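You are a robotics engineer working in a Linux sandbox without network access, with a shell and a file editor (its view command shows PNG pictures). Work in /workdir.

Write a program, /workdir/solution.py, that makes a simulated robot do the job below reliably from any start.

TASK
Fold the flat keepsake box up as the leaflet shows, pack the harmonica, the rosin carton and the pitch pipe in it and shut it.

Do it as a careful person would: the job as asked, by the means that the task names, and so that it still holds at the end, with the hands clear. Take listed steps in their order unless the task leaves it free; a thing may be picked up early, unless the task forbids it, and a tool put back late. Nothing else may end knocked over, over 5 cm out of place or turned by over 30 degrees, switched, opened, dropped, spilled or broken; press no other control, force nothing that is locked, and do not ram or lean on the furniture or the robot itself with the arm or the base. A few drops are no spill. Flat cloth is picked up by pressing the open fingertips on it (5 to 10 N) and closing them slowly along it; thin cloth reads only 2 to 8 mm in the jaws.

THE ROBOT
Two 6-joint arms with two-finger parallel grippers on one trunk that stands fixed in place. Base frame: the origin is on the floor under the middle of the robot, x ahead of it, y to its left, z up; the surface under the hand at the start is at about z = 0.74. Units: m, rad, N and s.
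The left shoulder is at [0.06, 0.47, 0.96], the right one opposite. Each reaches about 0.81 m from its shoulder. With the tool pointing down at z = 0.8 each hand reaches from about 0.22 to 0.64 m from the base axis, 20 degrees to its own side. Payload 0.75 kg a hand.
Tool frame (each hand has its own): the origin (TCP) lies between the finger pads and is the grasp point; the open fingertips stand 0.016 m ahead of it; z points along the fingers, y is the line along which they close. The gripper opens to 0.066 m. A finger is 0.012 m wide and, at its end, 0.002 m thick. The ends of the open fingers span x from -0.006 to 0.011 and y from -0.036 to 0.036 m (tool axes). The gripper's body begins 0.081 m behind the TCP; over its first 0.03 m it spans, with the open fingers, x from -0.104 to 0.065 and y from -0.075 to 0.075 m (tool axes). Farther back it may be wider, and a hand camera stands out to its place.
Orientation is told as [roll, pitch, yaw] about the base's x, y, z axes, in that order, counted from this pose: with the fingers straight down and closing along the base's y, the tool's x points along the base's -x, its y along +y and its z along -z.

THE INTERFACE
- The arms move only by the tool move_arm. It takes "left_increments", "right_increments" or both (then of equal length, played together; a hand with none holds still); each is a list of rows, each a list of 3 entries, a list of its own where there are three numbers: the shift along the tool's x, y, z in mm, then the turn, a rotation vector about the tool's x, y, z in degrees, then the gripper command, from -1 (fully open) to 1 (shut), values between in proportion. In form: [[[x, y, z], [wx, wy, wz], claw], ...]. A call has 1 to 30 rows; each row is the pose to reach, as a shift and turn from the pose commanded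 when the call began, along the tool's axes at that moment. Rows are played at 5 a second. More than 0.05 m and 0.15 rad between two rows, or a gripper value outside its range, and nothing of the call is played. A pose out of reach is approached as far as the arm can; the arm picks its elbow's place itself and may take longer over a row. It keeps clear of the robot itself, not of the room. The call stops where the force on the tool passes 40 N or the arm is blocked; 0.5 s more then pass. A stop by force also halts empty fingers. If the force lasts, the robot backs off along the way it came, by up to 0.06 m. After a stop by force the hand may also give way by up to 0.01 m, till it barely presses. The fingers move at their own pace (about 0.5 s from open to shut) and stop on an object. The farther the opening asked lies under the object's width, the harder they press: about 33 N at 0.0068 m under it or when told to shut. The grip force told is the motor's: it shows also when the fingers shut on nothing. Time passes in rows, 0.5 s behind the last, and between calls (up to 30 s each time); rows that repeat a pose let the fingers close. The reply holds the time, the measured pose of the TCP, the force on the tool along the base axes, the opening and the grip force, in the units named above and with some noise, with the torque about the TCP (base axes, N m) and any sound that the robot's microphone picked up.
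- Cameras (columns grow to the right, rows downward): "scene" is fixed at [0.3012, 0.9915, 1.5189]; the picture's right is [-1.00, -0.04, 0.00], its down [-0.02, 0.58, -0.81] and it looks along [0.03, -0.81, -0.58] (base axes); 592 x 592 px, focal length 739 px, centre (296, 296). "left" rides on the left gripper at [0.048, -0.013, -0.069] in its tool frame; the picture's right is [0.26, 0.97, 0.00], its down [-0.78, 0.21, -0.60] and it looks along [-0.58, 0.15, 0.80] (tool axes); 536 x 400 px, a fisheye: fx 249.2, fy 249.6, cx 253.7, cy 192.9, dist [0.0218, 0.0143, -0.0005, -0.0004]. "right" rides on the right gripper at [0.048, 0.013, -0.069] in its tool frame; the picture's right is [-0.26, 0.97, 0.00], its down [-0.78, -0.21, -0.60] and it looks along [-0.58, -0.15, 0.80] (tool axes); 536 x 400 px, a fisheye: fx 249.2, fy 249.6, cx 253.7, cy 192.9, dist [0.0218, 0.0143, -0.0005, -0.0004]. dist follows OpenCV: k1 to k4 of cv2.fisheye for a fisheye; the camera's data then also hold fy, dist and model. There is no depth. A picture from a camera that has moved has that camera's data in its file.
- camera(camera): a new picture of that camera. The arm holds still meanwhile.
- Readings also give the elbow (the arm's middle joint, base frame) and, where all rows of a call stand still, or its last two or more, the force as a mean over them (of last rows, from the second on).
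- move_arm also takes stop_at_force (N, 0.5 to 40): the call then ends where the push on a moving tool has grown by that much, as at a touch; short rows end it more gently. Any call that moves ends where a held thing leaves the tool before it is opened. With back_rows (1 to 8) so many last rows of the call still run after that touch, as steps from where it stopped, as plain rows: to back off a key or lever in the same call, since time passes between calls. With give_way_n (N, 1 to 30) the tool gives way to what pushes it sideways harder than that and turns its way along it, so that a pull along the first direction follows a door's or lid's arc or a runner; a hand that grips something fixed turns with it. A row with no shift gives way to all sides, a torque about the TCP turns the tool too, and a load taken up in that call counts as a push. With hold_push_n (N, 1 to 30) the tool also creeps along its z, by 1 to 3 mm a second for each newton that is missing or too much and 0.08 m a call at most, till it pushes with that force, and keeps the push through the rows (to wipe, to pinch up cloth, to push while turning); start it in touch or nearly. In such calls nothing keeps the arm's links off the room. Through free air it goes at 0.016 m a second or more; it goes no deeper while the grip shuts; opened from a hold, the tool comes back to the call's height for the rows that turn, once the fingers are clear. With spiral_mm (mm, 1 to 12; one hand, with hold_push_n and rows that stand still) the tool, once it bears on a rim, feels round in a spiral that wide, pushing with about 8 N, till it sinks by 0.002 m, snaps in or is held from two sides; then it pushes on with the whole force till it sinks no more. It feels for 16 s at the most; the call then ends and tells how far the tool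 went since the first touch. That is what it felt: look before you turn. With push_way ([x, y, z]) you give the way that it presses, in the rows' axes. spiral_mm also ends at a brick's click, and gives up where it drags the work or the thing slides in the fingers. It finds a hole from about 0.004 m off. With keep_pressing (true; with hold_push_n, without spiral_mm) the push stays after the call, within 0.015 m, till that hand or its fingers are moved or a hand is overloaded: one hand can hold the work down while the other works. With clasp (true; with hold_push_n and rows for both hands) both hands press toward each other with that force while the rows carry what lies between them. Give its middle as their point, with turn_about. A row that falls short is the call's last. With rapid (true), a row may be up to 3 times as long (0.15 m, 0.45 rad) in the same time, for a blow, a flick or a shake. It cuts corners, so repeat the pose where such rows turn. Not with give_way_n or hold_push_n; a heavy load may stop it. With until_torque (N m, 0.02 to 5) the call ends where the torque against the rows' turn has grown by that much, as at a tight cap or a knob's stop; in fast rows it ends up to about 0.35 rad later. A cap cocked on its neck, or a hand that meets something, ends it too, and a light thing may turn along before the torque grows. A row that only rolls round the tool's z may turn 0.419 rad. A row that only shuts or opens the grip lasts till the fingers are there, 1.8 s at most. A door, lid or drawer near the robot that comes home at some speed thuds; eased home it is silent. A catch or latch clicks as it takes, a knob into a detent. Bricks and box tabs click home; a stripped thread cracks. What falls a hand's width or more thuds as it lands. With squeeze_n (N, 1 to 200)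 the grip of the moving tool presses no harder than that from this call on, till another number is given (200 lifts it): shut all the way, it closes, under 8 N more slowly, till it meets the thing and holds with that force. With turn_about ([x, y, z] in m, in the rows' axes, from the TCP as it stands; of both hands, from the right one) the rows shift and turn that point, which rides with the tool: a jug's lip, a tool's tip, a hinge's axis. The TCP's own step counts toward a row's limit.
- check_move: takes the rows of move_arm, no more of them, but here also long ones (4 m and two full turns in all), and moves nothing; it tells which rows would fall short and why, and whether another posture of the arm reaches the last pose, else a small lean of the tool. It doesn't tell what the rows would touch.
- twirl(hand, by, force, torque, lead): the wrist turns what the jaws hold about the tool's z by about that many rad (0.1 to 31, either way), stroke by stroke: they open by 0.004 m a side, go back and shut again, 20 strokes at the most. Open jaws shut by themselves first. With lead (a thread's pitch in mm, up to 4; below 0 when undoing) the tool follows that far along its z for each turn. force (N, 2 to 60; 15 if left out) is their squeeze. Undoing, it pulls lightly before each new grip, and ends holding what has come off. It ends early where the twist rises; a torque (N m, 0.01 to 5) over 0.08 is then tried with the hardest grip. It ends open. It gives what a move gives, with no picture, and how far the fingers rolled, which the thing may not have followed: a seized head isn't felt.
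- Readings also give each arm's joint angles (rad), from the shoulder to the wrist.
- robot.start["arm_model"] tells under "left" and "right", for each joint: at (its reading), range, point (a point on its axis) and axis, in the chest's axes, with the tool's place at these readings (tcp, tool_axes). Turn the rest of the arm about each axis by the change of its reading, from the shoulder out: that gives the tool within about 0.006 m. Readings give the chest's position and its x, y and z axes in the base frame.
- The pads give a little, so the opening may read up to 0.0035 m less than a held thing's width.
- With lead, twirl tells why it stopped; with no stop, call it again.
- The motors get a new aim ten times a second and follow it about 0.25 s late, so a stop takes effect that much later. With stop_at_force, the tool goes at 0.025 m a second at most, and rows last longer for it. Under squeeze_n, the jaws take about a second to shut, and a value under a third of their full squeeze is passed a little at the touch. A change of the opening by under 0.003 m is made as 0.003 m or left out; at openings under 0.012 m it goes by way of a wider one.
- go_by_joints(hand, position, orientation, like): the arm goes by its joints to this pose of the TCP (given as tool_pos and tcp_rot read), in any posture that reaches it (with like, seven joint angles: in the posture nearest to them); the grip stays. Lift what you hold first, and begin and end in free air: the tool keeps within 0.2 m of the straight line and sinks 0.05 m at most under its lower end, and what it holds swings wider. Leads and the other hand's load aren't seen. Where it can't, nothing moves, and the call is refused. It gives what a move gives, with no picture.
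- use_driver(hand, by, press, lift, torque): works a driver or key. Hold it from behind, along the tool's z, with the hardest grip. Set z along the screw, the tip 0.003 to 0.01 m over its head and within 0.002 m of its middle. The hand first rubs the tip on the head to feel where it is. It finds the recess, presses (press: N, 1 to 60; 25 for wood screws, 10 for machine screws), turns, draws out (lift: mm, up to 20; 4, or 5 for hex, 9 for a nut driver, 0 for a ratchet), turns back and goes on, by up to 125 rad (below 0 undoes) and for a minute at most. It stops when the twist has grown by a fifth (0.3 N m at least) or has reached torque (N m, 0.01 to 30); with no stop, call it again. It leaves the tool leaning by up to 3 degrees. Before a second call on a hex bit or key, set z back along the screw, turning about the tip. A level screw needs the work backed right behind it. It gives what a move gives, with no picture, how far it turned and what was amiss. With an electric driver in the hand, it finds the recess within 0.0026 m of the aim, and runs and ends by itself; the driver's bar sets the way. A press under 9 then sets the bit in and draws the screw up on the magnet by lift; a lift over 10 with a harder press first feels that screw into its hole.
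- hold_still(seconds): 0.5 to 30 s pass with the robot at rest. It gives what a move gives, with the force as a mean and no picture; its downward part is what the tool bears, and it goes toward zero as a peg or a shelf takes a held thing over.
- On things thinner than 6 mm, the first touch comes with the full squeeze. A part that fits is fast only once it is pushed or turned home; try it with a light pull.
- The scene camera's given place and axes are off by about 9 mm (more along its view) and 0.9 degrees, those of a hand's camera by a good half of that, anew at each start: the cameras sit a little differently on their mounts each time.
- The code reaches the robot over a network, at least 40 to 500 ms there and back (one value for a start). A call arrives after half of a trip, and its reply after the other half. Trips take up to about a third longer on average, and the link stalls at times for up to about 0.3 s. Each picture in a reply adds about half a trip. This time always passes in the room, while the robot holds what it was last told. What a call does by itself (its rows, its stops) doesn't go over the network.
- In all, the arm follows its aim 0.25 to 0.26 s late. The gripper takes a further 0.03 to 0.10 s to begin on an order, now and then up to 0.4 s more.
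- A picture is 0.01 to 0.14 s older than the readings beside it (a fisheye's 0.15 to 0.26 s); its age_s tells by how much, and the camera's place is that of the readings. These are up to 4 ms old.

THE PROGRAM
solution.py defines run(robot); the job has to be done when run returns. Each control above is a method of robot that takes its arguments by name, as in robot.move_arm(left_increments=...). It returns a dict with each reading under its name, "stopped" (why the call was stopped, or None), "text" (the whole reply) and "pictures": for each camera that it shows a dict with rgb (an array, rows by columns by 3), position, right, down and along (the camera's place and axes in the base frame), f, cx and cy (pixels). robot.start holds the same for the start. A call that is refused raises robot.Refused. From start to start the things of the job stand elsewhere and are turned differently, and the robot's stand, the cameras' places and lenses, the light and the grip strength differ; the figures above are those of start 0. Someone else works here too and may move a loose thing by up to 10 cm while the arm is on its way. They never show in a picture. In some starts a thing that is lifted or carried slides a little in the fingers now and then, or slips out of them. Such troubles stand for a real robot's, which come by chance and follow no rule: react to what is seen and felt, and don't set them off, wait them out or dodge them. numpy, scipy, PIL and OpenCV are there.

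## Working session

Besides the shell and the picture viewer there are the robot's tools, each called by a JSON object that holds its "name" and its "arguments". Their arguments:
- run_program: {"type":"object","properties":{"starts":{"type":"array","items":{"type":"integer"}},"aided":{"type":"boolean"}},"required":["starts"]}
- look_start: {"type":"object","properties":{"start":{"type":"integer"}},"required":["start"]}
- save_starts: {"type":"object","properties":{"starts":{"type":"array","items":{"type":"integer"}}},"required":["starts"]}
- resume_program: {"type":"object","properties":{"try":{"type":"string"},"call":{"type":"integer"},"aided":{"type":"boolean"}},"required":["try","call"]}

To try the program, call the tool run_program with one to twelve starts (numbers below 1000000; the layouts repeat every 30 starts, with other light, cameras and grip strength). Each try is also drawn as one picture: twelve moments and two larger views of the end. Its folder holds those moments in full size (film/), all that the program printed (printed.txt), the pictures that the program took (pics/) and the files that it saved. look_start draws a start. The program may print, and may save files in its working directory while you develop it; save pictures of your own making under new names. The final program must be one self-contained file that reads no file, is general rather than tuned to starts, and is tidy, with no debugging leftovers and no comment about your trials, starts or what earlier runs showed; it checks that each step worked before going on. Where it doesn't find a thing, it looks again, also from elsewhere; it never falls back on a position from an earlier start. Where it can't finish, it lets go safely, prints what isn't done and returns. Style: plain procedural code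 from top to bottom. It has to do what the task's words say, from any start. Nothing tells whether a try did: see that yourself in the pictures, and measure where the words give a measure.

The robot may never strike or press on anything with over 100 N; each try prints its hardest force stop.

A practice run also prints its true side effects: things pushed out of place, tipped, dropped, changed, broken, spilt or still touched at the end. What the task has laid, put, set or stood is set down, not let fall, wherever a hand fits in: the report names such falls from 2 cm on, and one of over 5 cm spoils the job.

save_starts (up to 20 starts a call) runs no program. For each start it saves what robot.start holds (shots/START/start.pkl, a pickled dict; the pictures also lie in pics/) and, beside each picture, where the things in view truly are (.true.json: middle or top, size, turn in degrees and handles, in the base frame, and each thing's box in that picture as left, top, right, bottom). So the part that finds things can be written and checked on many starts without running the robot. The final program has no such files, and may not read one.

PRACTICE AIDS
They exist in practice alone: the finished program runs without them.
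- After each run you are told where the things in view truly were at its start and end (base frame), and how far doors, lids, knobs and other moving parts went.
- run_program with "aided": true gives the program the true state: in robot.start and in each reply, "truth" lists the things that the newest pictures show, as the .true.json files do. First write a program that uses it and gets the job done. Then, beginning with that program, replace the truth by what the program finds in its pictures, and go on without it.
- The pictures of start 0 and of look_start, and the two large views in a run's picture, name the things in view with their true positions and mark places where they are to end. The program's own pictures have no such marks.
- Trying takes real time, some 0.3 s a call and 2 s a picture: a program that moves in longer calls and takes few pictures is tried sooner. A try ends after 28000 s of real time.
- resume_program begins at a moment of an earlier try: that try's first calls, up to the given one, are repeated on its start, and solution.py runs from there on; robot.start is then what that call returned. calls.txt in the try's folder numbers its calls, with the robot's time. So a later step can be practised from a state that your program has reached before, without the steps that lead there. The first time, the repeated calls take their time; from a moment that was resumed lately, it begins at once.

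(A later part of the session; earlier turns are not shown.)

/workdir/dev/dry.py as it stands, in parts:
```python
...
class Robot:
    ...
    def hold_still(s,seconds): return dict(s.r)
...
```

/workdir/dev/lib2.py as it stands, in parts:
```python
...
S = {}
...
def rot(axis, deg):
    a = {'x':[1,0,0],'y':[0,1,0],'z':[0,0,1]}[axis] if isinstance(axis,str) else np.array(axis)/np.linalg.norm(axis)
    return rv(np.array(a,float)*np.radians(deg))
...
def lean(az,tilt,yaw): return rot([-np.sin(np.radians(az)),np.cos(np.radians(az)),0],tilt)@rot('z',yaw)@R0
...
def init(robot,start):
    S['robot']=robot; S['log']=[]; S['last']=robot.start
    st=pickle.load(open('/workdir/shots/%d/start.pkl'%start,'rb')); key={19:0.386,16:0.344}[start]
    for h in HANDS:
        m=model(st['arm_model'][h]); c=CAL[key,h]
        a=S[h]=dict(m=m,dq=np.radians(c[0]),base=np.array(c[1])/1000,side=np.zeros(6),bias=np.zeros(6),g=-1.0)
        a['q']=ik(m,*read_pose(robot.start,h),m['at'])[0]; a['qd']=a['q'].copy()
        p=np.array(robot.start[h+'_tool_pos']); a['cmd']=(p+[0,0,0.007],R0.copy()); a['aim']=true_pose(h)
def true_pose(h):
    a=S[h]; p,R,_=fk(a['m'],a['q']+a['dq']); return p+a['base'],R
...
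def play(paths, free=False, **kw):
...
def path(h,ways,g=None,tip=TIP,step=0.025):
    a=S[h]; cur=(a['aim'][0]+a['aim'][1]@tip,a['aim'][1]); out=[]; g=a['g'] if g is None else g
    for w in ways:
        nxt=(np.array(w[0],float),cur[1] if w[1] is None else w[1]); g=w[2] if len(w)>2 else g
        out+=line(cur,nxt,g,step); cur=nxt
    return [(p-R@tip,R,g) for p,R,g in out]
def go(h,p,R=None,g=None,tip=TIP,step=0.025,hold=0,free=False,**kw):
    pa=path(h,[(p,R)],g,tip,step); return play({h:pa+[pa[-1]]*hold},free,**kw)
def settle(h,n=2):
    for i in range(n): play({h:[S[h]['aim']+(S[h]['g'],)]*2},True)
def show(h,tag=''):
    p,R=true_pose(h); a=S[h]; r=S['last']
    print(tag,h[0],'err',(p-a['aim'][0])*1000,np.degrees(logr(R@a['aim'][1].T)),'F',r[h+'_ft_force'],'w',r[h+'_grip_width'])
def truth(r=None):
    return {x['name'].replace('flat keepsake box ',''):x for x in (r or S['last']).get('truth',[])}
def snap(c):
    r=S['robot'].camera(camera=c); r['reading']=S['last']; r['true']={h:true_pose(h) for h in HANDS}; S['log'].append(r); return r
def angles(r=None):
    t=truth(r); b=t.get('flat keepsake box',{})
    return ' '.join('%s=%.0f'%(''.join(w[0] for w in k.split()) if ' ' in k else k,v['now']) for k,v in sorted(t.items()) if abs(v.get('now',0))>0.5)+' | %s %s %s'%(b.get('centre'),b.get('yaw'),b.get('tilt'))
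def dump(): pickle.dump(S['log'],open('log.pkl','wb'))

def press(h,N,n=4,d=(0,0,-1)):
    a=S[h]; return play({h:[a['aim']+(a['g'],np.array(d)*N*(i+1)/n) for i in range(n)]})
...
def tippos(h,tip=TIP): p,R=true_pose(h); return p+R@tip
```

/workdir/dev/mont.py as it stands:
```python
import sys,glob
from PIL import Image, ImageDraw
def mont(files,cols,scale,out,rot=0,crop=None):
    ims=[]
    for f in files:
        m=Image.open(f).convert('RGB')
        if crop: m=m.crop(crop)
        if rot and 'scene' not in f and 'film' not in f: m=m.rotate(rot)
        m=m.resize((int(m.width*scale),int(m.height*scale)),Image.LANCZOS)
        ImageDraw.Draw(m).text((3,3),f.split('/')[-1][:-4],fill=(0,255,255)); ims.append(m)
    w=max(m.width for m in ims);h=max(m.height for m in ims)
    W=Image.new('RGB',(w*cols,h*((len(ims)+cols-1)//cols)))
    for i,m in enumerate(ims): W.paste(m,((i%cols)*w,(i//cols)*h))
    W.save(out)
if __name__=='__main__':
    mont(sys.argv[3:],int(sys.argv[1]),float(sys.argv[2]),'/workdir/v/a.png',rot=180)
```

```bash
cd /workdir; cut -c1-330 runs/012_start19/notes.txt; ls runs/012_start19/pics | head -30; python3 dev/mont.py 3 1 runs/012_start19/pics/*right.png
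```

```text
-0.05 0 0 0 0.74 right hand would fall short: row 17, 18, 19, 20, 21, 22, 23, 24, 25, 26, 27, 28, 29, 30 (row 17: the arm would meet the robot's body; short by 0.004 m and 0.0 rad; no clear posture reaches the last pose from here)
-0.05 0 0 0 0.8 right hand would fall short: row 23, 24, 25, 26, 27, 28, 29, 30 (row 23: the arm would meet the robot's body; short by 0.009 m and 0.0 rad; no clear posture reaches the last pose from here)
-0.05 0 0 90 0.74 right hand would fall short: row 15, 16, 17, 18, 19, 20, 21, 22, 23, 24, 25, 26, 27, 28, 29, 30 (row 15: the arm would meet the robot's body; short by 0.004 m and 0.0 rad; no clear posture reaches the last pose from here)
-0.05 0 0 90 0.8 right hand would fall short: row 19, 20, 21, 22, 23, 24, 25, 26, 27, 28, 29, 30 (row 19: the arm would meet the robot's body; short by 0.01 m and 0.0 rad; no clear posture reaches the last pose from here)
-0.05 0 0 179 0.74 right hand would fall short: row 21, 22, 23, 24, 25, 26, 27, 28, 29, 30 (row 21: the arm would meet the robot's body; short by 0.005 m and 0.0 rad; no clear posture reaches the last pose from here)
-0.05 0 0 179 0.8 right hand would fall short: row 23, 24, 25, 26, 27, 28, 29, 30 (row 23: the arm would meet the robot's body; short by 0.007 m and 0.0 rad; no clear posture reaches the last pose from here)
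-0.05 180 20 90 0.74 right hand would fall short: row 11, 12, 13, 14, 15, 16, 17, 18, 19, 20, 21, 22, 23, 24, 25, 26, 27, 28, 29, 30 (row 11: the arm would meet the robot's body; short by 0.007 m and 0.0 rad; no clear posture reaches the last pose from here)
-0.05 180 20 90 0.8 right hand would fall short: row 16, 17, 18, 19, 20, 21, 22, 23, 24, 25, 26, 27, 28, 29, 30 (row 16: the arm would meet the robot's body; short by 0.009 m and 0.0 rad; no clear posture reaches the last pose from here)
-0.05 180 20 0 0.74 right hand would fall short: row 13, 14, 15, 16, 17, 18, 19, 20, 21, 22, 23, 24, 25, 26, 27, 28, 29, 30 (row 13: the arm would meet the robot's body; short by 0.009 m and 0.0 rad; no clear posture reaches the last pose from here)
-0.05 180 20 0 0.8 right hand would fall short: row 21, 22, 23, 24, 25, 26, 27, 28, 29, 30 (row 21: the arm would meet the robot's body; short by 0.006 m and 0.0 rad; no clear posture reaches the last pose from here)
-0.05 -90 30 90 0.74 right hand would fall short: row 15, 16, 17, 18, 19, 20, 21, 22, 23, 24, 25, 26, 27, 28, 29, 30 (row 15: the arm would meet the robot's body; short by 0.005 m and 0.0 rad; no clear posture reaches the last pose from here)
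-0.05 -90 30 90 0.8 right hand would fall short: row 18, 19, 20, 21, 22, 23, 24, 25, 26, 27, 28, 29, 30 (row 18: the arm would meet the robot's body; short by 0.008 m and 0.0 rad; no clear posture reaches the last pose from here)
-0.05 0 20 90 0.74 right hand would fall short: row 20, 21, 22, 23, 24, 25, 26, 27, 28, 29, 30 (row 20: the arm would meet the robot's body; short by 0.006 m and 0.0 rad; no clear posture reaches the last pose from here)
-0.05 0 20 90 0.8 right hand would fall short: row 21, 22, 23, 24, 25, 26, 27, 28, 29, 30 (row 21: the arm would meet the robot's body; short by 0.011 m and 0.0 rad; no clear posture reaches the last pose from here)
-0.05 180 40 90 0.74 right hand would fall short: row 8, 9, 10, 11, 12, 13, 14, 15, 16, 17, 18, 19, 20, 21, 22, 23, 24, 25, 26, 27, 28, 29, 30 (row 8: the arm would meet the robot's body; short by 0.004 m and 0.0 rad; no clear posture reaches the last pose from here)
-0.05 180 40 90 0.8 right hand would fall short: row 9, 10, 11, 12, 13, 14, 15, 16, 17, 18, 19, 20, 21, 22, 23, 24, 25, 26, 27, 28, 29, 30 (row 9: the arm would meet the robot's body; short by 0.005 m and 0.0 rad; no clear posture reaches the last pose from here)
-0.25 0 0 0 0.74 right hand would fall short: row 17, 18, 19, 20, 21, 22, 23, 24, 25, 26, 27, 28, 29, 30 (row 17: the arm would meet the robot's body; short by 0.004 m and 0.0 rad; no clear posture reaches the last pose from here)
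-0.25 0 0 90 0.74 right hand would fall short: row 15, 16, 17, 18, 19, 20, 21, 22, 23, 24, 25, 26, 27, 28, 29, 30 (row 15: the arm would meet the robot's body; short by 0.004 m and 0.0 rad; no clear posture reaches the last pose from here)
-0.25 0 0 179 0.74 right hand would fall short: row 21, 22, 23, 24, 25, 26, 27, 28, 29, 30 (row 21: the arm would meet the robot's body; short by 0.004 m and 0.0 rad; no clear posture reaches the last pose from here)
-0.25 180 20 90 0.74 right hand would fall short: row 11, 12, 13, 14, 15, 16, 17, 18, 19, 20, 21, 22, 23, 24, 25, 26, 27, 28, 29, 30 (row 11: the arm would meet the robot's body; short by 0.006 m and 0.0 rad; no clear posture reaches the last pose from here)
-0.25 180 20 0 0.74 right hand would fall short: row 13, 14, 15, 16, 17, 18, 19, 20, 21, 22, 23, 24, 25, 26, 27, 28, 29, 30 (row 13: the arm would meet the robot's body; short by 0.008 m and 0.0 rad; no clear posture reaches the last pose from here)
-0.25 -90 30 90 0.74 right hand would fall short: row 15, 16, 17, 18, 19, 20, 21, 22, 23, 24, 25, 26, 27, 28, 29, 30 (row 15: the arm would meet the robot's body; short by 0.004 m and 0.0 rad; no clear posture reaches the last pose from here)
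-0.25 0 20 90 0.74 right hand would fall short: row 20, 21, 22, 23, 24, 25, 26, 27, 28, 29, 30 (row 20: the arm would meet the robot's body; short by 0.005 m and 0.0 rad; no clear posture reaches the last pose from here)
-0.25 180 40 90 0.74 right hand would fall short: row 8, 9, 10, 11, 12, 13, 14, 15, 16, 17, 18, 19, 20, 21, 22, 23, 24, 25, 26, 27, 28, 29, 30 (row 8: the arm would meet the robot's body; short by 0.004 m and 0.0 rad; no clear posture reaches the last pose from here)
000_left.json
000_left.png
000_right.json
000_right.png
000_scene.json
000_scene.png
032_right.json
032_right.png
035_right.json
035_right.png
039_right.json
039_right.png
044_right.json
044_right.png
049_right.json
049_right.png
051_right.json
051_right.png
053_right.json
053_right.png
```

View /workdir/v/a.png

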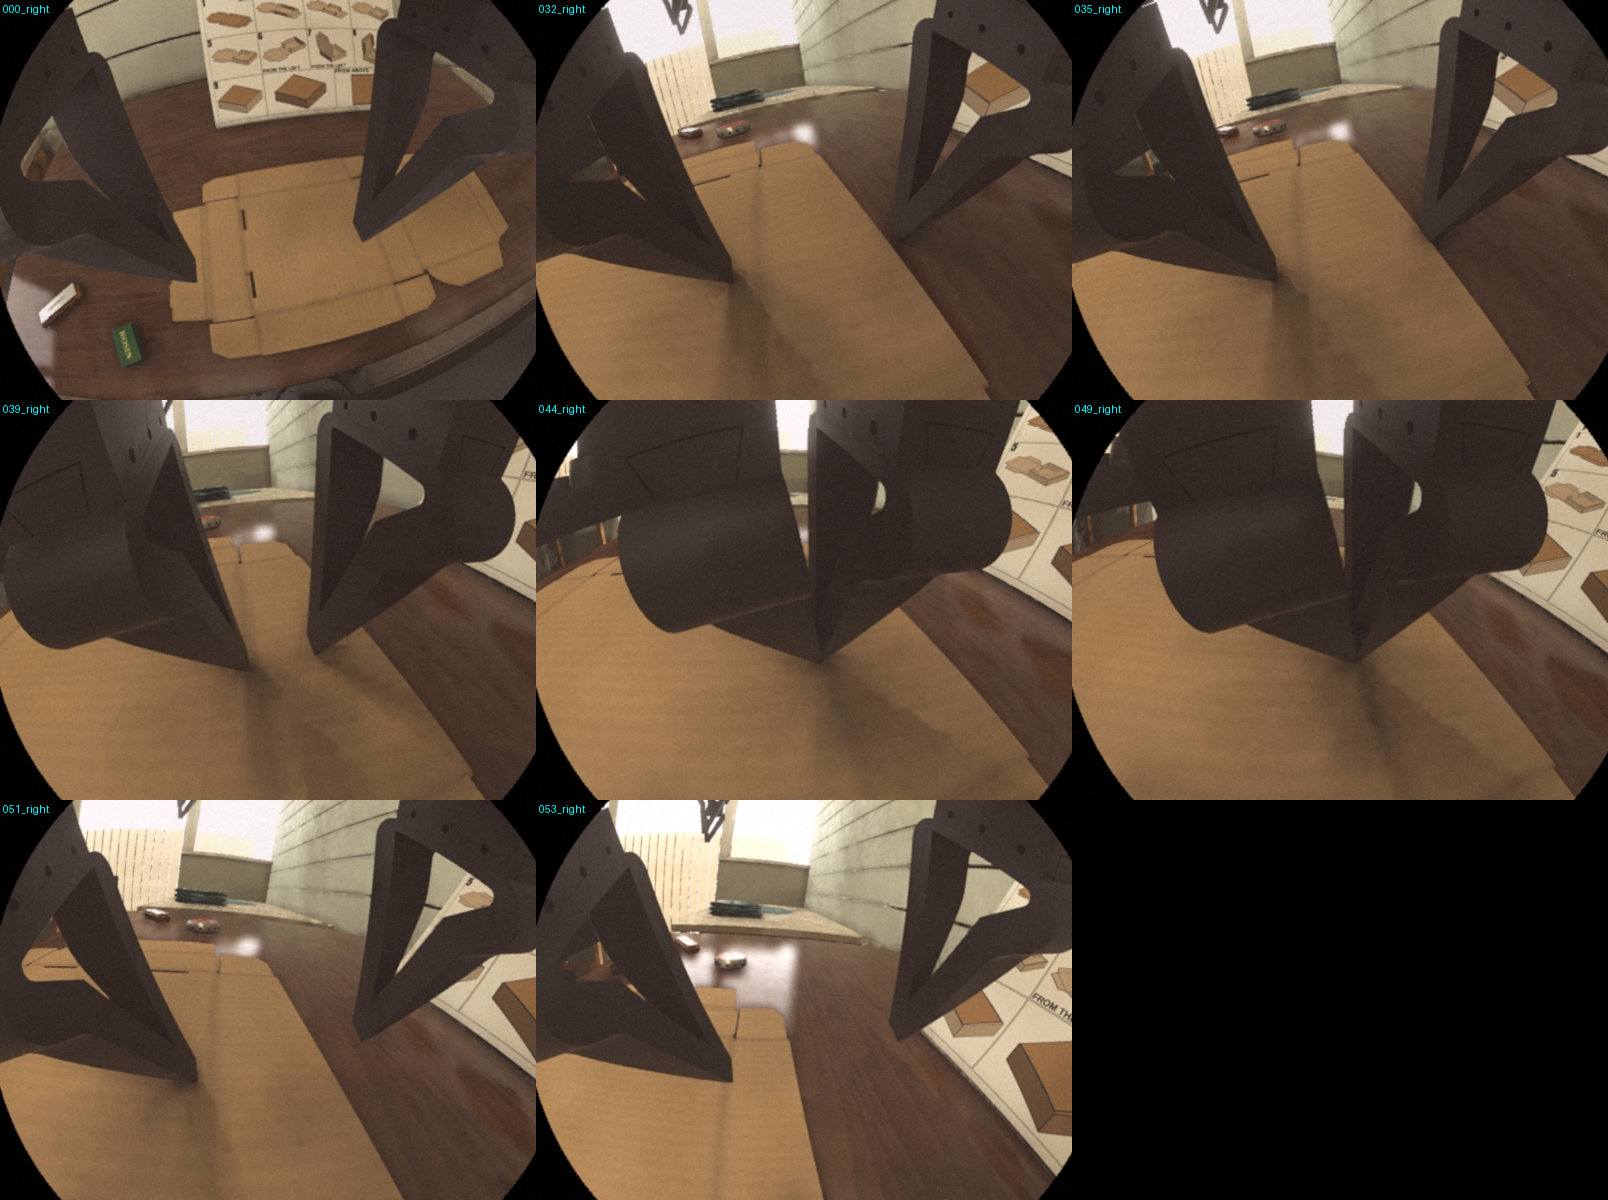

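```bash
cd /workdir; cat > dev/e7.py <<'EOF'
def frame():
    b=truth()['flat keepsake box']; c=np.array(b['centre']); th=b['yaw']-180; c[2]=0.74
    return (lambda u,v,z: c+rot('z',th)@[u,v,z]),th
def run(robot):
    init(robot,19)
    for s,N,sq,ln in ((1,20,10,20),(-1,20,20,0)):
        B,th=frame()
        inner=np.array([0.0085,s*0.033,0.016])
        def RR(t): return rot('z',th)@rot('y',s*t)@lean(-90,ln,90)
        go('right',B(s*0.080,-0.03,0.1),RR(4),g=-1,tip=inner,free=True)
        go('right',B(s*0.080,-0.03,0.015),tip=inner,free=True); settle('right',1); show('right')
        go('right',B(s*0.080,-0.03,0.003),tip=inner,step=0.004); press('right',N); show('right'); print(angles(snap('right')))
        F=np.array([0,0,-N*1.])
        a=S['right']; r=play({'right':[a['aim']+(1,F)]*4},squeeze_n=sq); show('right'); print(r['right_finger_force'],angles(r)); print(angles(snap('right')))
        w=S['last']['right_grip_width']; tp=np.array([0.0085,s*w/2,0.016]); P=tippos('right',tp); P[2]=0.743
        for t0,t1 in ((4,-14),(-14,-30),(-30,-44)):
            r=play({'right':[(P-RR(tt)@tp,RR(tt),1,F) for tt in np.arange(t0-2,t1-1,-2)]}); show('right',t1); print(r['right_finger_force'],angles(r))
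            print(angles(snap('right')))
            if r['right_grip_width']<0.03: break
        a=S['right']; r=play({'right':[a['aim']+(a['g'],)]*2})
        r=play({'right':[a['aim']+(-1,)]*3}); print(angles(r)); print(angles(snap('right')))
        go('right',tippos('right',inner)+[0,0,0.08],tip=inner); print(angles(snap('right')))
        go('right',B(0,-0.1,0.2),lean(0,0,90)); print(angles(snap('right')))
    dump()
EOF
cat dev/lib2.py dev/e7.py > solution.py; python3 dev/dry.py 19 | tail -5
```

```text
dry ok 22 moves
```

{"name": "run_program", "arguments": {"starts": [19], "aided": true}}

```text
start 19: the program ran to its end; ended at 62 s after 40 calls; force stops 0; side effects: none; picture: runs/013_start19/film.png
truly, at the start (base frame, m): flat keepsake box middle [0.386, -0.026, 0.741], turned 179.0 degrees; harmonica middle [0.341, 0.387, 0.749], turned -59.0 degrees; flat keepsake box inside top [0.386, -0.027, 0.743], turned 179.0 degrees; rosin carton middle [0.276, 0.246, 0.749], turned -162.0 degrees; pitch pipe middle [0.443, 0.278, 0.748], turned 76.0 degrees; flat keepsake box right side middle [0.269, -0.023, 0.741], turned to 0.0 degrees (shut 90.0, open 0.0); flat keepsake box right front ear middle [0.272, 0.1, 0.741], turned to -0.0 degrees (shut 90.0, open 0.0); flat keepsake box front wall middle [0.389, 0.097, 0.741], turned to -0.0 degrees (shut 90.0, open 0.0); flat keepsake box wall top middle [0.39, 0.125, 0.741], turned to -0.0 degrees (shut 90.0, open 0.0); flat keepsake box inner wall middle [0.39, 0.154, 0.741], turned to 0.0 degrees (shut 90.0, open 0.0); flat keepsake box right back ear middle [0.266, -0.144, 0.741], turned to 0.0 degrees (shut 90.0, open 0.0); flat keepsake box back wall middle [0.383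, -0.148, 0.741], turned to -0.0 degrees (shut 90.0, open 0.0); flat keepsake box left side middle [0.503, -0.029, 0.741], turned to 0.0 degrees (shut 90.0, open 0.0); flat keepsake box left front ear middle [0.506, 0.094, 0.741], turned to -0.0 degrees (shut 90.0, open 0.0); flat keepsake box left back ear middle [0.5, -0.15, 0.741], turned to 0.0 degrees (shut 90.0, open 0.0); flat keepsake box right lid wing middle [0.272, -0.265, 0.741], turned to 0.0 degrees (shut 90.0, open 0.0)
truly, at the end (base frame, m): flat keepsake box middle [0.398, -0.026, 0.742], turned 177.0 degrees; harmonica middle [0.341, 0.387, 0.749], turned -59.0 degrees; flat keepsake box inside top [0.398, -0.028, 0.743], turned 177.0 degrees; rosin carton middle [0.276, 0.246, 0.749], turned -162.0 degrees; pitch pipe middle [0.443, 0.278, 0.748], turned 76.0 degrees; flat keepsake box back wall middle [0.392, -0.148, 0.741], turned to -0.0 degrees (shut 90.0, open 0.0); flat keepsake box right back ear middle [0.276, -0.141, 0.749], turned to 0.0 degrees (shut 90.0, open 0.0); flat keepsake box left back ear middle [0.508, -0.154, 0.742], turned to 0.0 degrees (shut 90.0, open 0.0); flat keepsake box lid middle [0.385, -0.265, 0.741], turned to 0.0 degrees (shut 90.0, open 0.0); flat keepsake box right side middle [0.282, -0.02, 0.749], turned to 17.9 degrees (shut 90.0, open 0.0); flat keepsake box left side middle [0.515, -0.032, 0.742], turned to 0.0 degrees (shut 90.0, open 0.0); flat keepsake box right lid wing middle [0.278, -0.263, 0.742], turned to 0.0 degrees (shut 90.0, open 0.0); flat keepsake box left lid wing middle [0.492, -0.274, 0.742], turned to 0.0 degrees (shut 90.0, open 0.0); flat keepsake box front wall middle [0.404, 0.096, 0.742], turned to 0.0 degrees (shut 90.0, open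 0.0); flat keepsake box right front ear middle [0.289, 0.103, 0.749], turned to 0.0 degrees (shut 90.0, open 0.0); flat keepsake box wall top middle [0.406, 0.125, 0.742], turned to -0.0 degrees (shut 90.0, open 0.0)
truly, parts that move: flat keepsake box right side turns from 90 (shut) to 0 (open) degrees: 0 at the start, 0 to 43.7 on the way, 17.9 at the end; flat keepsake box right front ear turns from 90 (shut) to 0 (open) degrees: -0 at the start, -0 to -0 on the way, 0 at the end; flat keepsake box front wall turns from 90 (shut) to 0 (open) degrees: -0 at the start, -0 to -0 on the way, 0 at the end; flat keepsake box wall top turns from 90 (shut) to 0 (open) degrees: -0 at the start, -0 to -0 on the way, -0 at the end; flat keepsake box inner wall turns from 90 (shut) to 0 (open) degrees: 0 at the start, 0 to 0 on the way, -0 at the end; flat keepsake box right back ear turns from 90 (shut) to 0 (open) degrees: 0 at the start, 0 to 0 on the way, 0 at the end; flat keepsake box back wall turns from 90 (shut) to 0 (open) degrees: -0 at the start, -0 to -0 on the way, -0 at the end; flat keepsake box left side turns from 90 (shut) to 0 (open) degrees: 0 at the start, 0 to 0 on the way, 0 at the end
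 r err [-2.5 -0.4 -4.5] [0.  0.2 0.2] F [11.2, 10.2, -6.2] w 0.066
 r err [ 0.7 -1.   0. ] [-1.2 -1.6  1.9] F [4.1, 3.2, 17.6] w 0.066
 | [0.386, -0.026, 0.741] 179.0 0
 r err [ 0.8 -2.1 -0.3] [-1.2 -1.4  1.4] F [10.7, 8.9, 18.4] w 0.0608
8.0  | [0.387, -0.026, 0.741] 178.0 0
 | [0.387, -0.026, 0.741] 178.0 0
-14 r err [-9.3 -3.3 -4.5] [-1.   1.6  0.3] F [2.4, 2.5, 11.0] w 0.0356
0.1  | [0.387, -0.028, 0.741] 177.0 0
 | [0.388, -0.028, 0.741] 177.0 0
-30 r err [-14.1  -4.2 -15.7] [-1.2  2.8 -0.6] F [7.1, 11.0, -0.2] w 0.0
0.0  | [0.395, -0.028, 0.741] 177.0 0
 | [0.395, -0.028, 0.741] 177.0 0
 | [0.396, -0.028, 0.742] 177.0 0
 | [0.396, -0.028, 0.742] 177.0 0
 | [0.396, -0.028, 0.742] 177.0 0
 | [0.396, -0.028, 0.742] 177.0 0
 r err [0.3 1.2 1. ] [-0.3  0.1  0.1] F [-3.3, -7.5, 2.4] w 0.066
 r err [ 1.8 -2.  -0.1] [ 0.6  0.8 -1.1] F [0.2, -3.2, 20.9] w 0.0656
 | [0.396, -0.028, 0.742] 177.0 0
 r err [-4.6 -0.8 -0.7] [ 0.2  0.9 -0.3] F [-5.2, -9.8, 25.0] w 0.0516
16.6  | [0.393, -0.027, 0.741] 177.0 0
 | [0.393, -0.027, 0.741] 177.0 0
-14 r err [-1.  0. -2.] [-0.6 -1.3  0.1] F [-8.5, -8.7, 19.7] w 0.048
18.3 rs=16 | [0.394, -0.027, 0.741] 177.0 0
rs=16 | [0.394, -0.027, 0.741] 177.0 0
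-30 r err [-1.3  0.4 -1.6] [-1.4 -2.4  1. ] F [-11.1, -11.1, 26.0] w 0.0468
19.0 rs=31 | [0.394, -0.027, 0.741] 177.0 0
rs=31 | [0.394, -0.027, 0.741] 177.0 0
-44 r err [-1.1  0.8 -1.4] [-1.9 -3.2  1.9] F [-14.6, -12.6, 28.4] w 0.0468
18.8 rs=44 | [0.394, -0.027, 0.741] 177.0 0
rs=44 | [0.394, -0.027, 0.741] 177.0 0
rs=18 | [0.398, -0.026, 0.741] 177.0 0
rs=18 | [0.398, -0.026, 0.741] 177.0 0
rs=18 | [0.398, -0.026, 0.742] 177.0 0
rs=18 | [0.398, -0.026, 0.742] 177.0 0
```

```bash
cd /workdir; cat > dev/e8.py <<'EOF'
def frame():
    b=truth()['flat keepsake box']; c=np.array(b['centre']); th=b['yaw']-180; c[2]=0.74
    return (lambda u,v,z: c+rot('z',th)@[u,v,z]),th
def run(robot):
    init(robot,19)
    s,N,sq,ln=-1,20,20,0
    B,th=frame()
    inner=np.array([0.0037,s*0.033,0.016])
    def RR(t): return rot('z',th)@rot('y',s*t)@lean(-90,ln,90)
    go('right',B(s*0.080,-0.03,0.1),RR(4),g=-1,tip=inner,free=True)
    go('right',B(s*0.080,-0.03,0.015),tip=inner,free=True); settle('right',1); show('right')
    go('right',B(s*0.080,-0.03,0.003),tip=inner,step=0.004); press('right',N); show('right'); print(angles(snap('right')))
    F=np.array([0,0,-N*1.])
    a=S['right']; r=play({'right':[a['aim']+(1,F)]*4},squeeze_n=sq); show('right'); print(r['right_finger_force'],angles(r)); print(angles(snap('right')))
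    w=S['last']['right_grip_width']; tp=np.array([0.0037,s*w/2,0.016]); P=tippos('right',tp); P[2]=0.743
    r=play({'right':[(P-RR(tt)@tp,RR(tt),1,F) for tt in np.arange(2,-51,-3)]}); show('right'); print(r['right_finger_force'],angles(r))
    print(angles(snap('right')))
    a=S['right']; r=play({'right':[a['aim']+(a['g'],)]*2})
    r=play({'right':[a['aim']+(-1,)]*3}); print(angles(r))
    go('right',tippos('right',inner)+[0,0,0.08],tip=inner); print(angles(snap('right')))
    B,th=frame()
    outer=np.array([0.0037,0.033,0.016]); R=rot('z',th)@rot('y',3)@lean(-90,15,90)
    go('right',B(-0.150,-0.05,0.08),R,tip=outer)
    go('left',B(-0.02,0.125,0.03),lean(100,30,-90),g=1,free=True); settle('left',1)
    go('left',B(-0.02,0.125,0.004),step=0.008); press('left',16); show('left'); print(angles(snap('right')))
    B,th=frame()
    go('right',B(-0.150,-0.05,0.008),R,tip=outer); show('right')
    def pt(a):
        a=np.radians(a)
        if a<np.pi/2: return B(-0.0915-0.0515*np.cos(a)-0.0015*np.sin(a),-0.05,max(0.008,0.0515*np.sin(a)-0.012))
        return B(-0.0915-0.04*np.cos(a)-0.0015*np.sin(a),-0.05,0.003+0.04*np.sin(a)-0.0015*np.cos(a))
    a0=20
    for a1,back in ((60,20),(90,25),(120,35),(150,45),(175,50)):
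        r=play({'right':path('right',[(pt(a),R) for a in range(a0,a1+1,5)],tip=outer)}); print('to',a1,angles(r)); print(angles(snap('right')))
        r=play({'right':path('right',[(pt(a)+[-0.005,0,0],R) for a in range(a1,back-1,-5)],tip=outer)}); print('back',angles(r)); a0=back
    for i in range(3): print(angles(robot.hold_still(seconds=10)))
    dump()
EOF
cat dev/lib2.py dev/e8.py > solution.py; python3 dev/dry.py 19 | tail -5
```

```text
dry ok 26 moves
```

{"name": "run_program", "arguments": {"starts": [19], "aided": true}}

```text
start 19: the program ran to its end; ended at 118 s after 39 calls; force stops 0; side effects: flat box front is still touched; picture: runs/014_start19/film.png
truly, at the start (base frame, m): flat keepsake box middle [0.386, -0.026, 0.741], turned 179.0 degrees; harmonica middle [0.341, 0.387, 0.749], turned -59.0 degrees; flat keepsake box inside top [0.386, -0.027, 0.743], turned 179.0 degrees; rosin carton middle [0.276, 0.246, 0.749], turned -162.0 degrees; pitch pipe middle [0.443, 0.278, 0.748], turned 76.0 degrees; flat keepsake box right side middle [0.269, -0.023, 0.741], turned to 0.0 degrees (shut 90.0, open 0.0); flat keepsake box right front ear middle [0.272, 0.1, 0.741], turned to -0.0 degrees (shut 90.0, open 0.0); flat keepsake box front wall middle [0.389, 0.097, 0.741], turned to -0.0 degrees (shut 90.0, open 0.0); flat keepsake box wall top middle [0.39, 0.125, 0.741], turned to -0.0 degrees (shut 90.0, open 0.0); flat keepsake box inner wall middle [0.39, 0.154, 0.741], turned to 0.0 degrees (shut 90.0, open 0.0); flat keepsake box right back ear middle [0.266, -0.144, 0.741], turned to 0.0 degrees (shut 90.0, open 0.0); flat keepsake box back wall middle [0.383, -0.148, 0.741], turned to -0.0 degrees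 (shut 90.0, open 0.0); flat keepsake box left side middle [0.503, -0.029, 0.741], turned to 0.0 degrees (shut 90.0, open 0.0); flat keepsake box left front ear middle [0.506, 0.094, 0.741], turned to -0.0 degrees (shut 90.0, open 0.0); flat keepsake box left back ear middle [0.5, -0.15, 0.741], turned to 0.0 degrees (shut 90.0, open 0.0); flat keepsake box right lid wing middle [0.272, -0.265, 0.741], turned to 0.0 degrees (shut 90.0, open 0.0)
truly, at the end (base frame, m): flat keepsake box middle [0.387, -0.024, 0.742], turned 179.0 degrees; harmonica middle [0.341, 0.387, 0.749], turned -59.0 degrees; flat keepsake box inside top [0.387, -0.025, 0.743], turned 179.0 degrees; rosin carton middle [0.276, 0.246, 0.749], turned -162.0 degrees; pitch pipe middle [0.443, 0.278, 0.748], turned 76.0 degrees; flat keepsake box front wall middle [0.389, 0.099, 0.741], turned to 0.0 degrees (shut 90.0, open 0.0); flat keepsake box wall top middle [0.389, 0.127, 0.741], turned to 0.2 degrees (shut 90.0, open 0.0); flat keepsake box inner wall middle [0.389, 0.156, 0.742], turned to -0.0 degrees (shut 90.0, open 0.0); flat keepsake box right side middle [0.272, -0.022, 0.751], turned to 22.0 degrees (shut 90.0, open 0.0); flat keepsake box right back ear middle [0.271, -0.144, 0.751], turned to 0.0 degrees (shut 90.0, open 0.0); flat keepsake box right front ear middle [0.274, 0.1, 0.751], turned to 0.0 degrees (shut 90.0, open 0.0); flat keepsake box back wall middle [0.386, -0.146, 0.742], turned to -0.1 degrees (shut 90.0, open 0.0); flat keepsake box left front ear middle [0.506, 0.098, 0.742], turned to 0.8 degrees (shut 90.0, open 0.0); flat keepsake box left side middle [0.505, -0.025, 0.742], turned to 0.0 degrees (shut 90.0, open 0.0); flat keepsake box right lid wing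 middle [0.278, -0.265, 0.742], turned to 0.0 degrees (shut 90.0, open 0.0); flat keepsake box lid middle [0.385, -0.263, 0.741], turned to 0.1 degrees (shut 90.0, open 0.0)
truly, parts that move: flat keepsake box right side turns from 90 (shut) to 0 (open) degrees: 0 at the start, 0 to 48.3 on the way, 22 at the end; flat keepsake box right front ear turns from 90 (shut) to 0 (open) degrees: -0 at the start, -0 to -0 on the way, 0 at the end; flat keepsake box front wall turns from 90 (shut) to 0 (open) degrees: -0 at the start, -0 to 0.7 on the way, 0 at the end; flat keepsake box wall top turns from 90 (shut) to 0 (open) degrees: -0 at the start, -0 to 0.2 on the way, 0.2 at the end; flat keepsake box inner wall turns from 90 (shut) to 0 (open) degrees: 0 at the start, 0 to 0 on the way, -0 at the end; flat keepsake box right back ear turns from 90 (shut) to 0 (open) degrees: 0 at the start, 0 to 0 on the way, 0 at the end; flat keepsake box back wall turns from 90 (shut) to 0 (open) degrees: -0 at the start, -1.1 to -0 on the way, -0.1 at the end; flat keepsake box left side turns from 90 (shut) to 0 (open) degrees: 0 at the start, 0 to 0 on the way, 0 at the end
 r err [0.5 2.3 0.9] [ 0.2 -0.2  0.1] F [-3.3, -5.2, 2.5] w 0.066
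 r err [ 0.7 -2.6 -0.1] [ 0.4  0.8 -0.9] F [4.5, 5.3, 20.3] w 0.0656
 | [0.386, -0.026, 0.741] 179.0 0
 r err [-6.1 -2.1 -0.6] [ 0.1  0.9 -0.2] F [-0.4, 1.6, 25.4] w 0.0482
16.8  | [0.383, -0.025, 0.741] 179.0 0
 | [0.383, -0.025, 0.741] 179.0 0
 r err [-0.6  0.   1. ] [-1.4 -3.5  2.4] F [-13.6, -12.0, 30.5] w 0.0452
17.2 rs=48 | [0.383, -0.025, 0.741] 179.0 0
rs=48 | [0.383, -0.025, 0.741] 179.0 0
rs=21 | [0.386, -0.024, 0.741] 179.0 0
rs=21 | [0.386, -0.024, 0.742] 179.0 0
 l err [1.9 0.1 2.3] [ 0.2 -0.4 -0.7] F [0.9, -2.7, 14.9] w 0.0
rs=21 | [0.386, -0.025, 0.742] 179.0 0
 r err [-1.3 -2.5  0.4] [ 0.1  0.1 -0. ] F [1.3, 1.7, 5.1] w 0.0658
to 60 bw=-1 fw=1 lfe=1 rs=36 | [0.387, -0.024, 0.743] 179.0 1
bw=-1 fw=1 lfe=1 rs=37 | [0.387, -0.024, 0.743] 179.0 1
back lfe=1 rs=22 | [0.388, -0.024, 0.742] 179.0 0
to 90 lfe=1 rs=22 | [0.388, -0.024, 0.742] 179.0 0
lfe=1 rs=22 | [0.388, -0.024, 0.742] 179.0 0
back lfe=1 rs=22 | [0.388, -0.024, 0.742] 179.0 0
to 120 lfe=1 rs=22 | [0.387, -0.024, 0.742] 179.0 0
lfe=1 rs=22 | [0.387, -0.024, 0.742] 179.0 0
back lfe=1 rs=22 | [0.387, -0.024, 0.742] 179.0 0
to 150 lfe=1 rs=22 | [0.387, -0.024, 0.742] 179.0 0
lfe=1 rs=22 | [0.387, -0.024, 0.742] 179.0 0
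back lfe=1 rs=22 | [0.387, -0.024, 0.742] 179.0 0
to 175 lfe=1 rs=22 | [0.387, -0.024, 0.742] 179.0 0
lfe=1 rs=22 | [0.387, -0.024, 0.742] 179.0 0
back lfe=1 rs=22 | [0.387, -0.024, 0.742] 179.0 0
lfe=1 rs=22 | [0.387, -0.024, 0.742] 179.0 0
lfe=1 rs=22 | [0.387, -0.024, 0.742] 179.0 0
lfe=1 rs=22 | [0.387, -0.024, 0.742] 179.0 0
```

```bash
cd /workdir; cat >> dev/lib2.py <<'EOF'
EZ=np.array([0,0,1.])
def frame():
    b=truth()['flat keepsake box']; c=np.array(b['centre']); th=b['yaw']-180; c[2]=0.74
    return (lambda u,v,z: c+rot('z',th)@[u,v,z]),th
def down(y): return np.array([np.cross(y,-EZ),y,-EZ]).T
def width(h): return S['last'][h+'_grip_width']
def stay(h,g,n=3,F=(0,0,0),**kw): return play({h:[S[h]['aim']+(g,np.array(F,float))]*n},**kw)
EOF
cat > dev/e9.py <<'EOF'
def run(robot):
    init(robot,19); h='right'; s=1
    B,th=frame(); n=rot('z',th)@[-1,0,0]
    RR=lambda t: rot(np.cross(n,EZ),t)@down(s*n)
    go(h,B(-0.117,-0.03,0.06),RR(-3),g=-1,free=True)
    for k,T in enumerate((52,52,20,35,50,58)):
        B,th=frame(); n=rot('z',th)@[-1,0,0]
        mid=[-0.117,-0.117,-0.112,-0.10,-0.095,-0.0915][k]
        go(h,B(mid,-0.03,0.015),RR(-3),free=True); settle(h,1); show(h)
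        go(h,B(mid,-0.03,0.0015),step=0.004); press(h,18 if k==0 else 10)
        F=-EZ*(18 if k==0 else 10)
        r=stay(h,1,5,F,squeeze_n=20); show(h); print(r[h+'_finger_force'],angles(r)); snap(h)
        tp=np.array([0.0037,-s*width(h)/2,0.016]); P=tippos(h,tp); P[2]=0.743; F=-EZ*12; print('P',(P-B(0,0,0))*1000)
        r=play({h:[(P-RR(tt)@tp,RR(tt),1,F) for tt in np.linspace(0,T,18)]}); show(h,T); print(r[h+'_finger_force'],angles(r)); snap(h)
        stay(h,1,2); r=stay(h,-1); print('open',angles(r))
        go(h,tippos(h)+[0,0,0.06]); go(h,B(-0.117,-0.03,0.07),RR(-3)); print(angles(snap(h)))
    for i in range(2): print(angles(robot.hold_still(seconds=20)))
    dump()
EOF
cat dev/lib2.py dev/e9.py > solution.py; python3 dev/dry.py 19 | tail -5
```

```text
Traceback (most recent call last):
  File "/workdir/dev/dry.py", line 29, in <module>
    with contextlib.redirect_stdout(io.StringIO()): runpy.run_path('/workdir/solution.py')['run'](r)
                                                    ~~~~~~~~~~~~~~~~~~~~~~~~~~~~~~~~~~~~~~~~~~~~~^^^
  File "/workdir/solution.py", line 130, in run
    r=play({h:[(P-RR(tt)@tp,RR(tt),1,F) for tt in np.linspace(0,T,18)]}); show(h,T); print(r[h+'_finger_force'],angles(r)); snap(h)
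  File "/workdir/solution.py", line 55, in play
    if not ok: raise Exception('unreachable %s %s %s'%(h,p*1000,qn))
               ^^^^^^^^^^^^^^^^^^^^^^^^^^^^^^^^^^^^^^^^^^^^^^^^^^^^^
Exception: unreachable right [298.9 -55.6 753.3] [ 0.8  1.2  0.8  0.6  1.8 -0.8]
```

{"name": "run_program", "arguments": {"starts": [19], "aided": true}}

```text
start 19: the program crashed; ended at 107 s after 59 calls; force stops 0; side effects: flat box right side is still touched; picture: runs/015_start19/film.png
truly, at the start (base frame, m): flat keepsake box middle [0.386, -0.026, 0.741], turned 179.0 degrees; harmonica middle [0.341, 0.387, 0.749], turned -59.0 degrees; flat keepsake box inside top [0.386, -0.027, 0.743], turned 179.0 degrees; rosin carton middle [0.276, 0.246, 0.749], turned -162.0 degrees; pitch pipe middle [0.443, 0.278, 0.748], turned 76.0 degrees; flat keepsake box right side middle [0.269, -0.023, 0.741], turned to 0.0 degrees (shut 90.0, open 0.0); flat keepsake box right front ear middle [0.272, 0.1, 0.741], turned to -0.0 degrees (shut 90.0, open 0.0); flat keepsake box front wall middle [0.389, 0.097, 0.741], turned to -0.0 degrees (shut 90.0, open 0.0); flat keepsake box wall top middle [0.39, 0.125, 0.741], turned to -0.0 degrees (shut 90.0, open 0.0); flat keepsake box inner wall middle [0.39, 0.154, 0.741], turned to 0.0 degrees (shut 90.0, open 0.0); flat keepsake box right back ear middle [0.266, -0.144, 0.741], turned to 0.0 degrees (shut 90.0, open 0.0); flat keepsake box back wall middle [0.383, -0.148, 0.741], turned to -0.0 degrees (shut 90.0, open 0.0); flat keepsake box left side middle [0.503, -0.029, 0.741], turned to 0.0 degrees (shut 90.0, open 0.0); flat keepsake box left front ear middle [0.506, 0.094, 0.741], turned to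 -0.0 degrees (shut 90.0, open 0.0); flat keepsake box left back ear middle [0.5, -0.15, 0.741], turned to 0.0 degrees (shut 90.0, open 0.0); flat keepsake box right lid wing middle [0.272, -0.265, 0.741], turned to 0.0 degrees (shut 90.0, open 0.0)
truly, at the end (base frame, m): flat keepsake box middle [0.438, -0.014, 0.743], turned 177.0 degrees; harmonica middle [0.341, 0.387, 0.749], turned -59.0 degrees; flat keepsake box inside top [0.438, -0.016, 0.745], turned 177.0 degrees; rosin carton middle [0.276, 0.246, 0.749], turned -162.0 degrees; pitch pipe middle [0.443, 0.278, 0.748], turned 76.0 degrees; flat keepsake box right side middle [0.321, -0.008, 0.741], turned to 0.9 degrees (shut 90.0, open 0.0); flat keepsake box right back ear middle [0.315, -0.129, 0.742], turned to 0.6 degrees (shut 90.0, open 0.0); flat keepsake box right front ear middle [0.328, 0.115, 0.742], turned to 0.1 degrees (shut 90.0, open 0.0); flat keepsake box back wall middle [0.432, -0.136, 0.743], turned to 0.1 degrees (shut 90.0, open 0.0); flat keepsake box front wall middle [0.445, 0.108, 0.743], turned to 0.2 degrees (shut 90.0, open 0.0); flat keepsake box right lid wing middle [0.318, -0.251, 0.742], turned to 0.8 degrees (shut 90.0, open 0.0); flat keepsake box wall top middle [0.447, 0.137, 0.743], turned to -0.0 degrees (shut 90.0, open 0.0); flat keepsake box inner wall middle [0.448, 0.165, 0.743], turned to 0.0 degrees (shut 90.0, open 0.0); flat keepsake box lid middle [0.425, -0.253, 0.743], turned to -0.1 degrees (shut 90.0, open 0.0); flat keepsake box left side middle [0.555, -0.021, 0.745], turned to 0.0 degrees (shut 90.0, open 0.0); flat keepsake box left back ear middle [0.549, -0.142, 0.745], turned to 0.0 degrees (shut 90.0, open 0.0)
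truly, parts that move: flat keepsake box right side turns from 90 (shut) to 0 (open) degrees: 0 at the start, 0 to 21.7 on the way, 0.9 at the end; flat keepsake box right front ear turns from 90 (shut) to 0 (open) degrees: -0 at the start, -0 to 0.1 on the way, 0.1 at the end; flat keepsake box front wall turns from 90 (shut) to 0 (open) degrees: -0 at the start, -0 to 0.2 on the way, 0.2 at the end; flat keepsake box wall top turns from 90 (shut) to 0 (open) degrees: -0 at the start, -0 to -0 on the way, -0 at the end; flat keepsake box inner wall turns from 90 (shut) to 0 (open) degrees: 0 at the start, 0 to 0 on the way, 0 at the end; flat keepsake box right back ear turns from 90 (shut) to 0 (open) degrees: 0 at the start, 0 to 0.6 on the way, 0.6 at the end; flat keepsake box back wall turns from 90 (shut) to 0 (open) degrees: -0 at the start, -0 to 0.4 on the way, 0.1 at the end; flat keepsake box left side turns from 90 (shut) to 0 (open) degrees: 0 at the start, 0 to 0 on the way, 0 at the end
 r err [-0.1  0.7 -0.2] [0.1 0.1 0.2] F [-5.7, -9.8, 2.2] w 0.066
 r err [ 1.6 -2.2 -1.2] [ 0.4  0.3 -0.6] F [4.2, 5.4, 17.5] w 0.0556
17.2  | [0.384, -0.026, 0.741] 179.0 0
P [-88.3 -30.8   3. ]
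52 r err [  3.8  -8.7 -15.9] [-2.4 -2.1  0.8] F [-13.5, -14.1, 5.6] w 0.0
24.7  | [0.381, -0.027, 0.742] 179.0 0
open  | [0.382, -0.026, 0.741] 179.0 0
 | [0.382, -0.026, 0.742] 179.0 0
 r err [-0.1  0.5  0.1] [0.  0.1 0.1] F [-4.2, -10.2, 2.3] w 0.0656
 r err [-3.2 -1.5 -1.3] [-0.1  0.3 -0.2] F [0.4, -0.8, 13.4] w 0.0452
16.8  | [0.38, -0.026, 0.741] 179.0 0
P [-98.2 -30.    3. ]
52 r err [  3.6  -9.3 -15.9] [-2.6 -2.1  0.8] F [-11.1, -12.7, 5.5] w 0.0
11.9  | [0.377, -0.027, 0.742] 180.0 0
open  | [0.381, -0.025, 0.741] 179.0 0
 | [0.381, -0.025, 0.742] 179.0 0
 r err [ 0.  -0.1  0.7] [-0.2  0.2 -0.4] F [-2.2, -7.7, 1.9] w 0.066
 r err [-2.9  0.3 -1.3] [0.2 0.3 0.4] F [0.1, -0.6, 14.6] w 0.0528
16.9  | [0.38, -0.025, 0.741] 179.0 0
P [-89.1 -27.9   3. ]
20 r err [-1.   0.5 -1.7] [-0.2 -1.1  0.6] F [-7.2, -9.9, 15.6] w 0.0476
18.2 rs=22 | [0.382, -0.025, 0.741] 179.0 0
open rs=5 | [0.383, -0.024, 0.742] 179.0 0
rs=5 | [0.383, -0.024, 0.742] 179.0 0
 r err [ 0.5  1.1 -0.6] [ 0.  -0.2  0.5] F [-5.3, -10.7, 2.4] w 0.0656
 r err [-15.8   4.4  -0.3] [-0.1  1.2  0. ] F [-8.3, -7.7, 18.8] w 0.0
3.6 rs=1 | [0.401, -0.022, 0.743] 178.0 1
P [-116.7  -23.9    3. ]
35 r err [ 0.6  0.1 -0.5] [-0.3 -1.3  0.6] F [-5.9, -6.4, 17.1] w 0.0
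0.1 rs=1 | [0.401, -0.022, 0.743] 178.0 1
open rbe=1 rlw=1 rs=1 | [0.419, -0.015, 0.743] 177.0 1
rbe=1 rlw=1 rs=4 | [0.419, -0.017, 0.742] 178.0 0
 r err [ 0.   0.7 -0.9] [ 0.2  0.3 -0.4] F [-5.3, -7.6, 3.7] w 0.066
 r err [-16.3   5.5   0.2] [0.  1.1 0.4] F [-5.6, -3.6, 18.0] w 0.0
24.6 rbe=1 rlw=1 rs=1 | [0.438, -0.014, 0.743] 177.0 1
P [-112.6  -21.1    3. ]
Traceback (most recent call last):
  File "solution.py", line 130, in run
    r=play({h:[(P-RR(tt)@tp,RR(tt),1,F) for tt in np.linspace(0,T,18)]}); show(h,T); print(r[h+'_finger_force'],angles(r)); snap(h)
  File "solution.py", line 55, in play
    if not ok: raise Exception('unreachable %s %s %s'%(h,p*1000,qn))
               ^^^^^^^^^^^^^^^^^^^^^^^^^^^^^^^^^^^^^^^^^^^^^^^^^^^^^
Exception: unreachable right [317.1 -34.8 755. ] [ 0.9  1.2  0.7  0.5  1.7 -0.7]
```

```bash
cd /workdir; cat > dev/e10.py <<'EOF'
def run(robot):
    init(robot,19); h='right'; s=1
    B,th=frame(); n=rot('z',th)@[-1,0,0]
    RR=lambda t: rot(np.cross(n,EZ),t)@down(s*n)
    go(h,B(-0.117,-0.03,0.06),RR(-3),g=-1,free=True)
    T=[(-3,22,10,2),(-5,22,10,2),(-3,22,20,2),(-5,22,20,2),(-5,22,33,2),(-4,28,12,2),(-4,16,8,2),(-4,22,6,2),(-4,22,14,1),(-4,22,14,5),(-7,22,14,2),(-1.5,22,14,2),(-4,12,14,2),(-4,16,20,2)]
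    for k,(t0,N,sq,rate) in enumerate(T):
        B,th=frame(); n=rot('z',th)@[-1,0,0]
        out=np.array([0.0037,s*0.033,0.016])
        go(h,B(-0.147,-0.03,0.012),RR(t0),tip=out,free=True); settle(h,1)
        go(h,B(-0.147,-0.03,0.0),tip=out,step=0.004); press(h,N); F=-EZ*N; a0=truth()['right side']['now']
        z0=tippos(h,out)[2]-0.74; R=true_pose(h)[1]; tt0=np.degrees(np.arcsin(R[2,1]))
        r=stay(h,1,5,F,squeeze_n=sq); w0=width(h); f0=r[h+'_finger_force']; R=true_pose(h)[1]; tt1=np.degrees(np.arcsin(R[2,1])); z1=tippos(h,np.array([0.0037,w0/2,0.016]))[2]-0.74
        tp=np.array([0.0037,-s*w0/2,0.016]); P=S[h]['aim'][0]+S[h]['aim'][1]@tp; P[2]=0.743
        r=play({h:[(P-RR(tt)@tp,RR(tt),1,F) for tt in np.arange(t0+rate,7.1,rate)]})
        print((t0,N,sq,rate),'a0 %.1f z %.1f %.1f t %.1f %.1f w %.1f f %.1f ->'%(a0,z0*1000,z1*1000,tt0,tt1,w0*1000,f0),'w %.1f f %.1f a %.1f'%(width(h)*1000,r[h+'_finger_force'],truth()['right side']['now']),r[h+'_ft_force'],truth()['flat keepsake box']['centre'])
        stay(h,1,1); go(h,tippos(h)+[0,0,0.003],g=-1,hold=2); go(h,tippos(h)+[0,0,0.02])
    dump()
EOF
cat dev/lib2.py dev/e10.py > solution.py; python3 dev/dry.py 19 | tail -5
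```

```text
dry ok 127 moves
```

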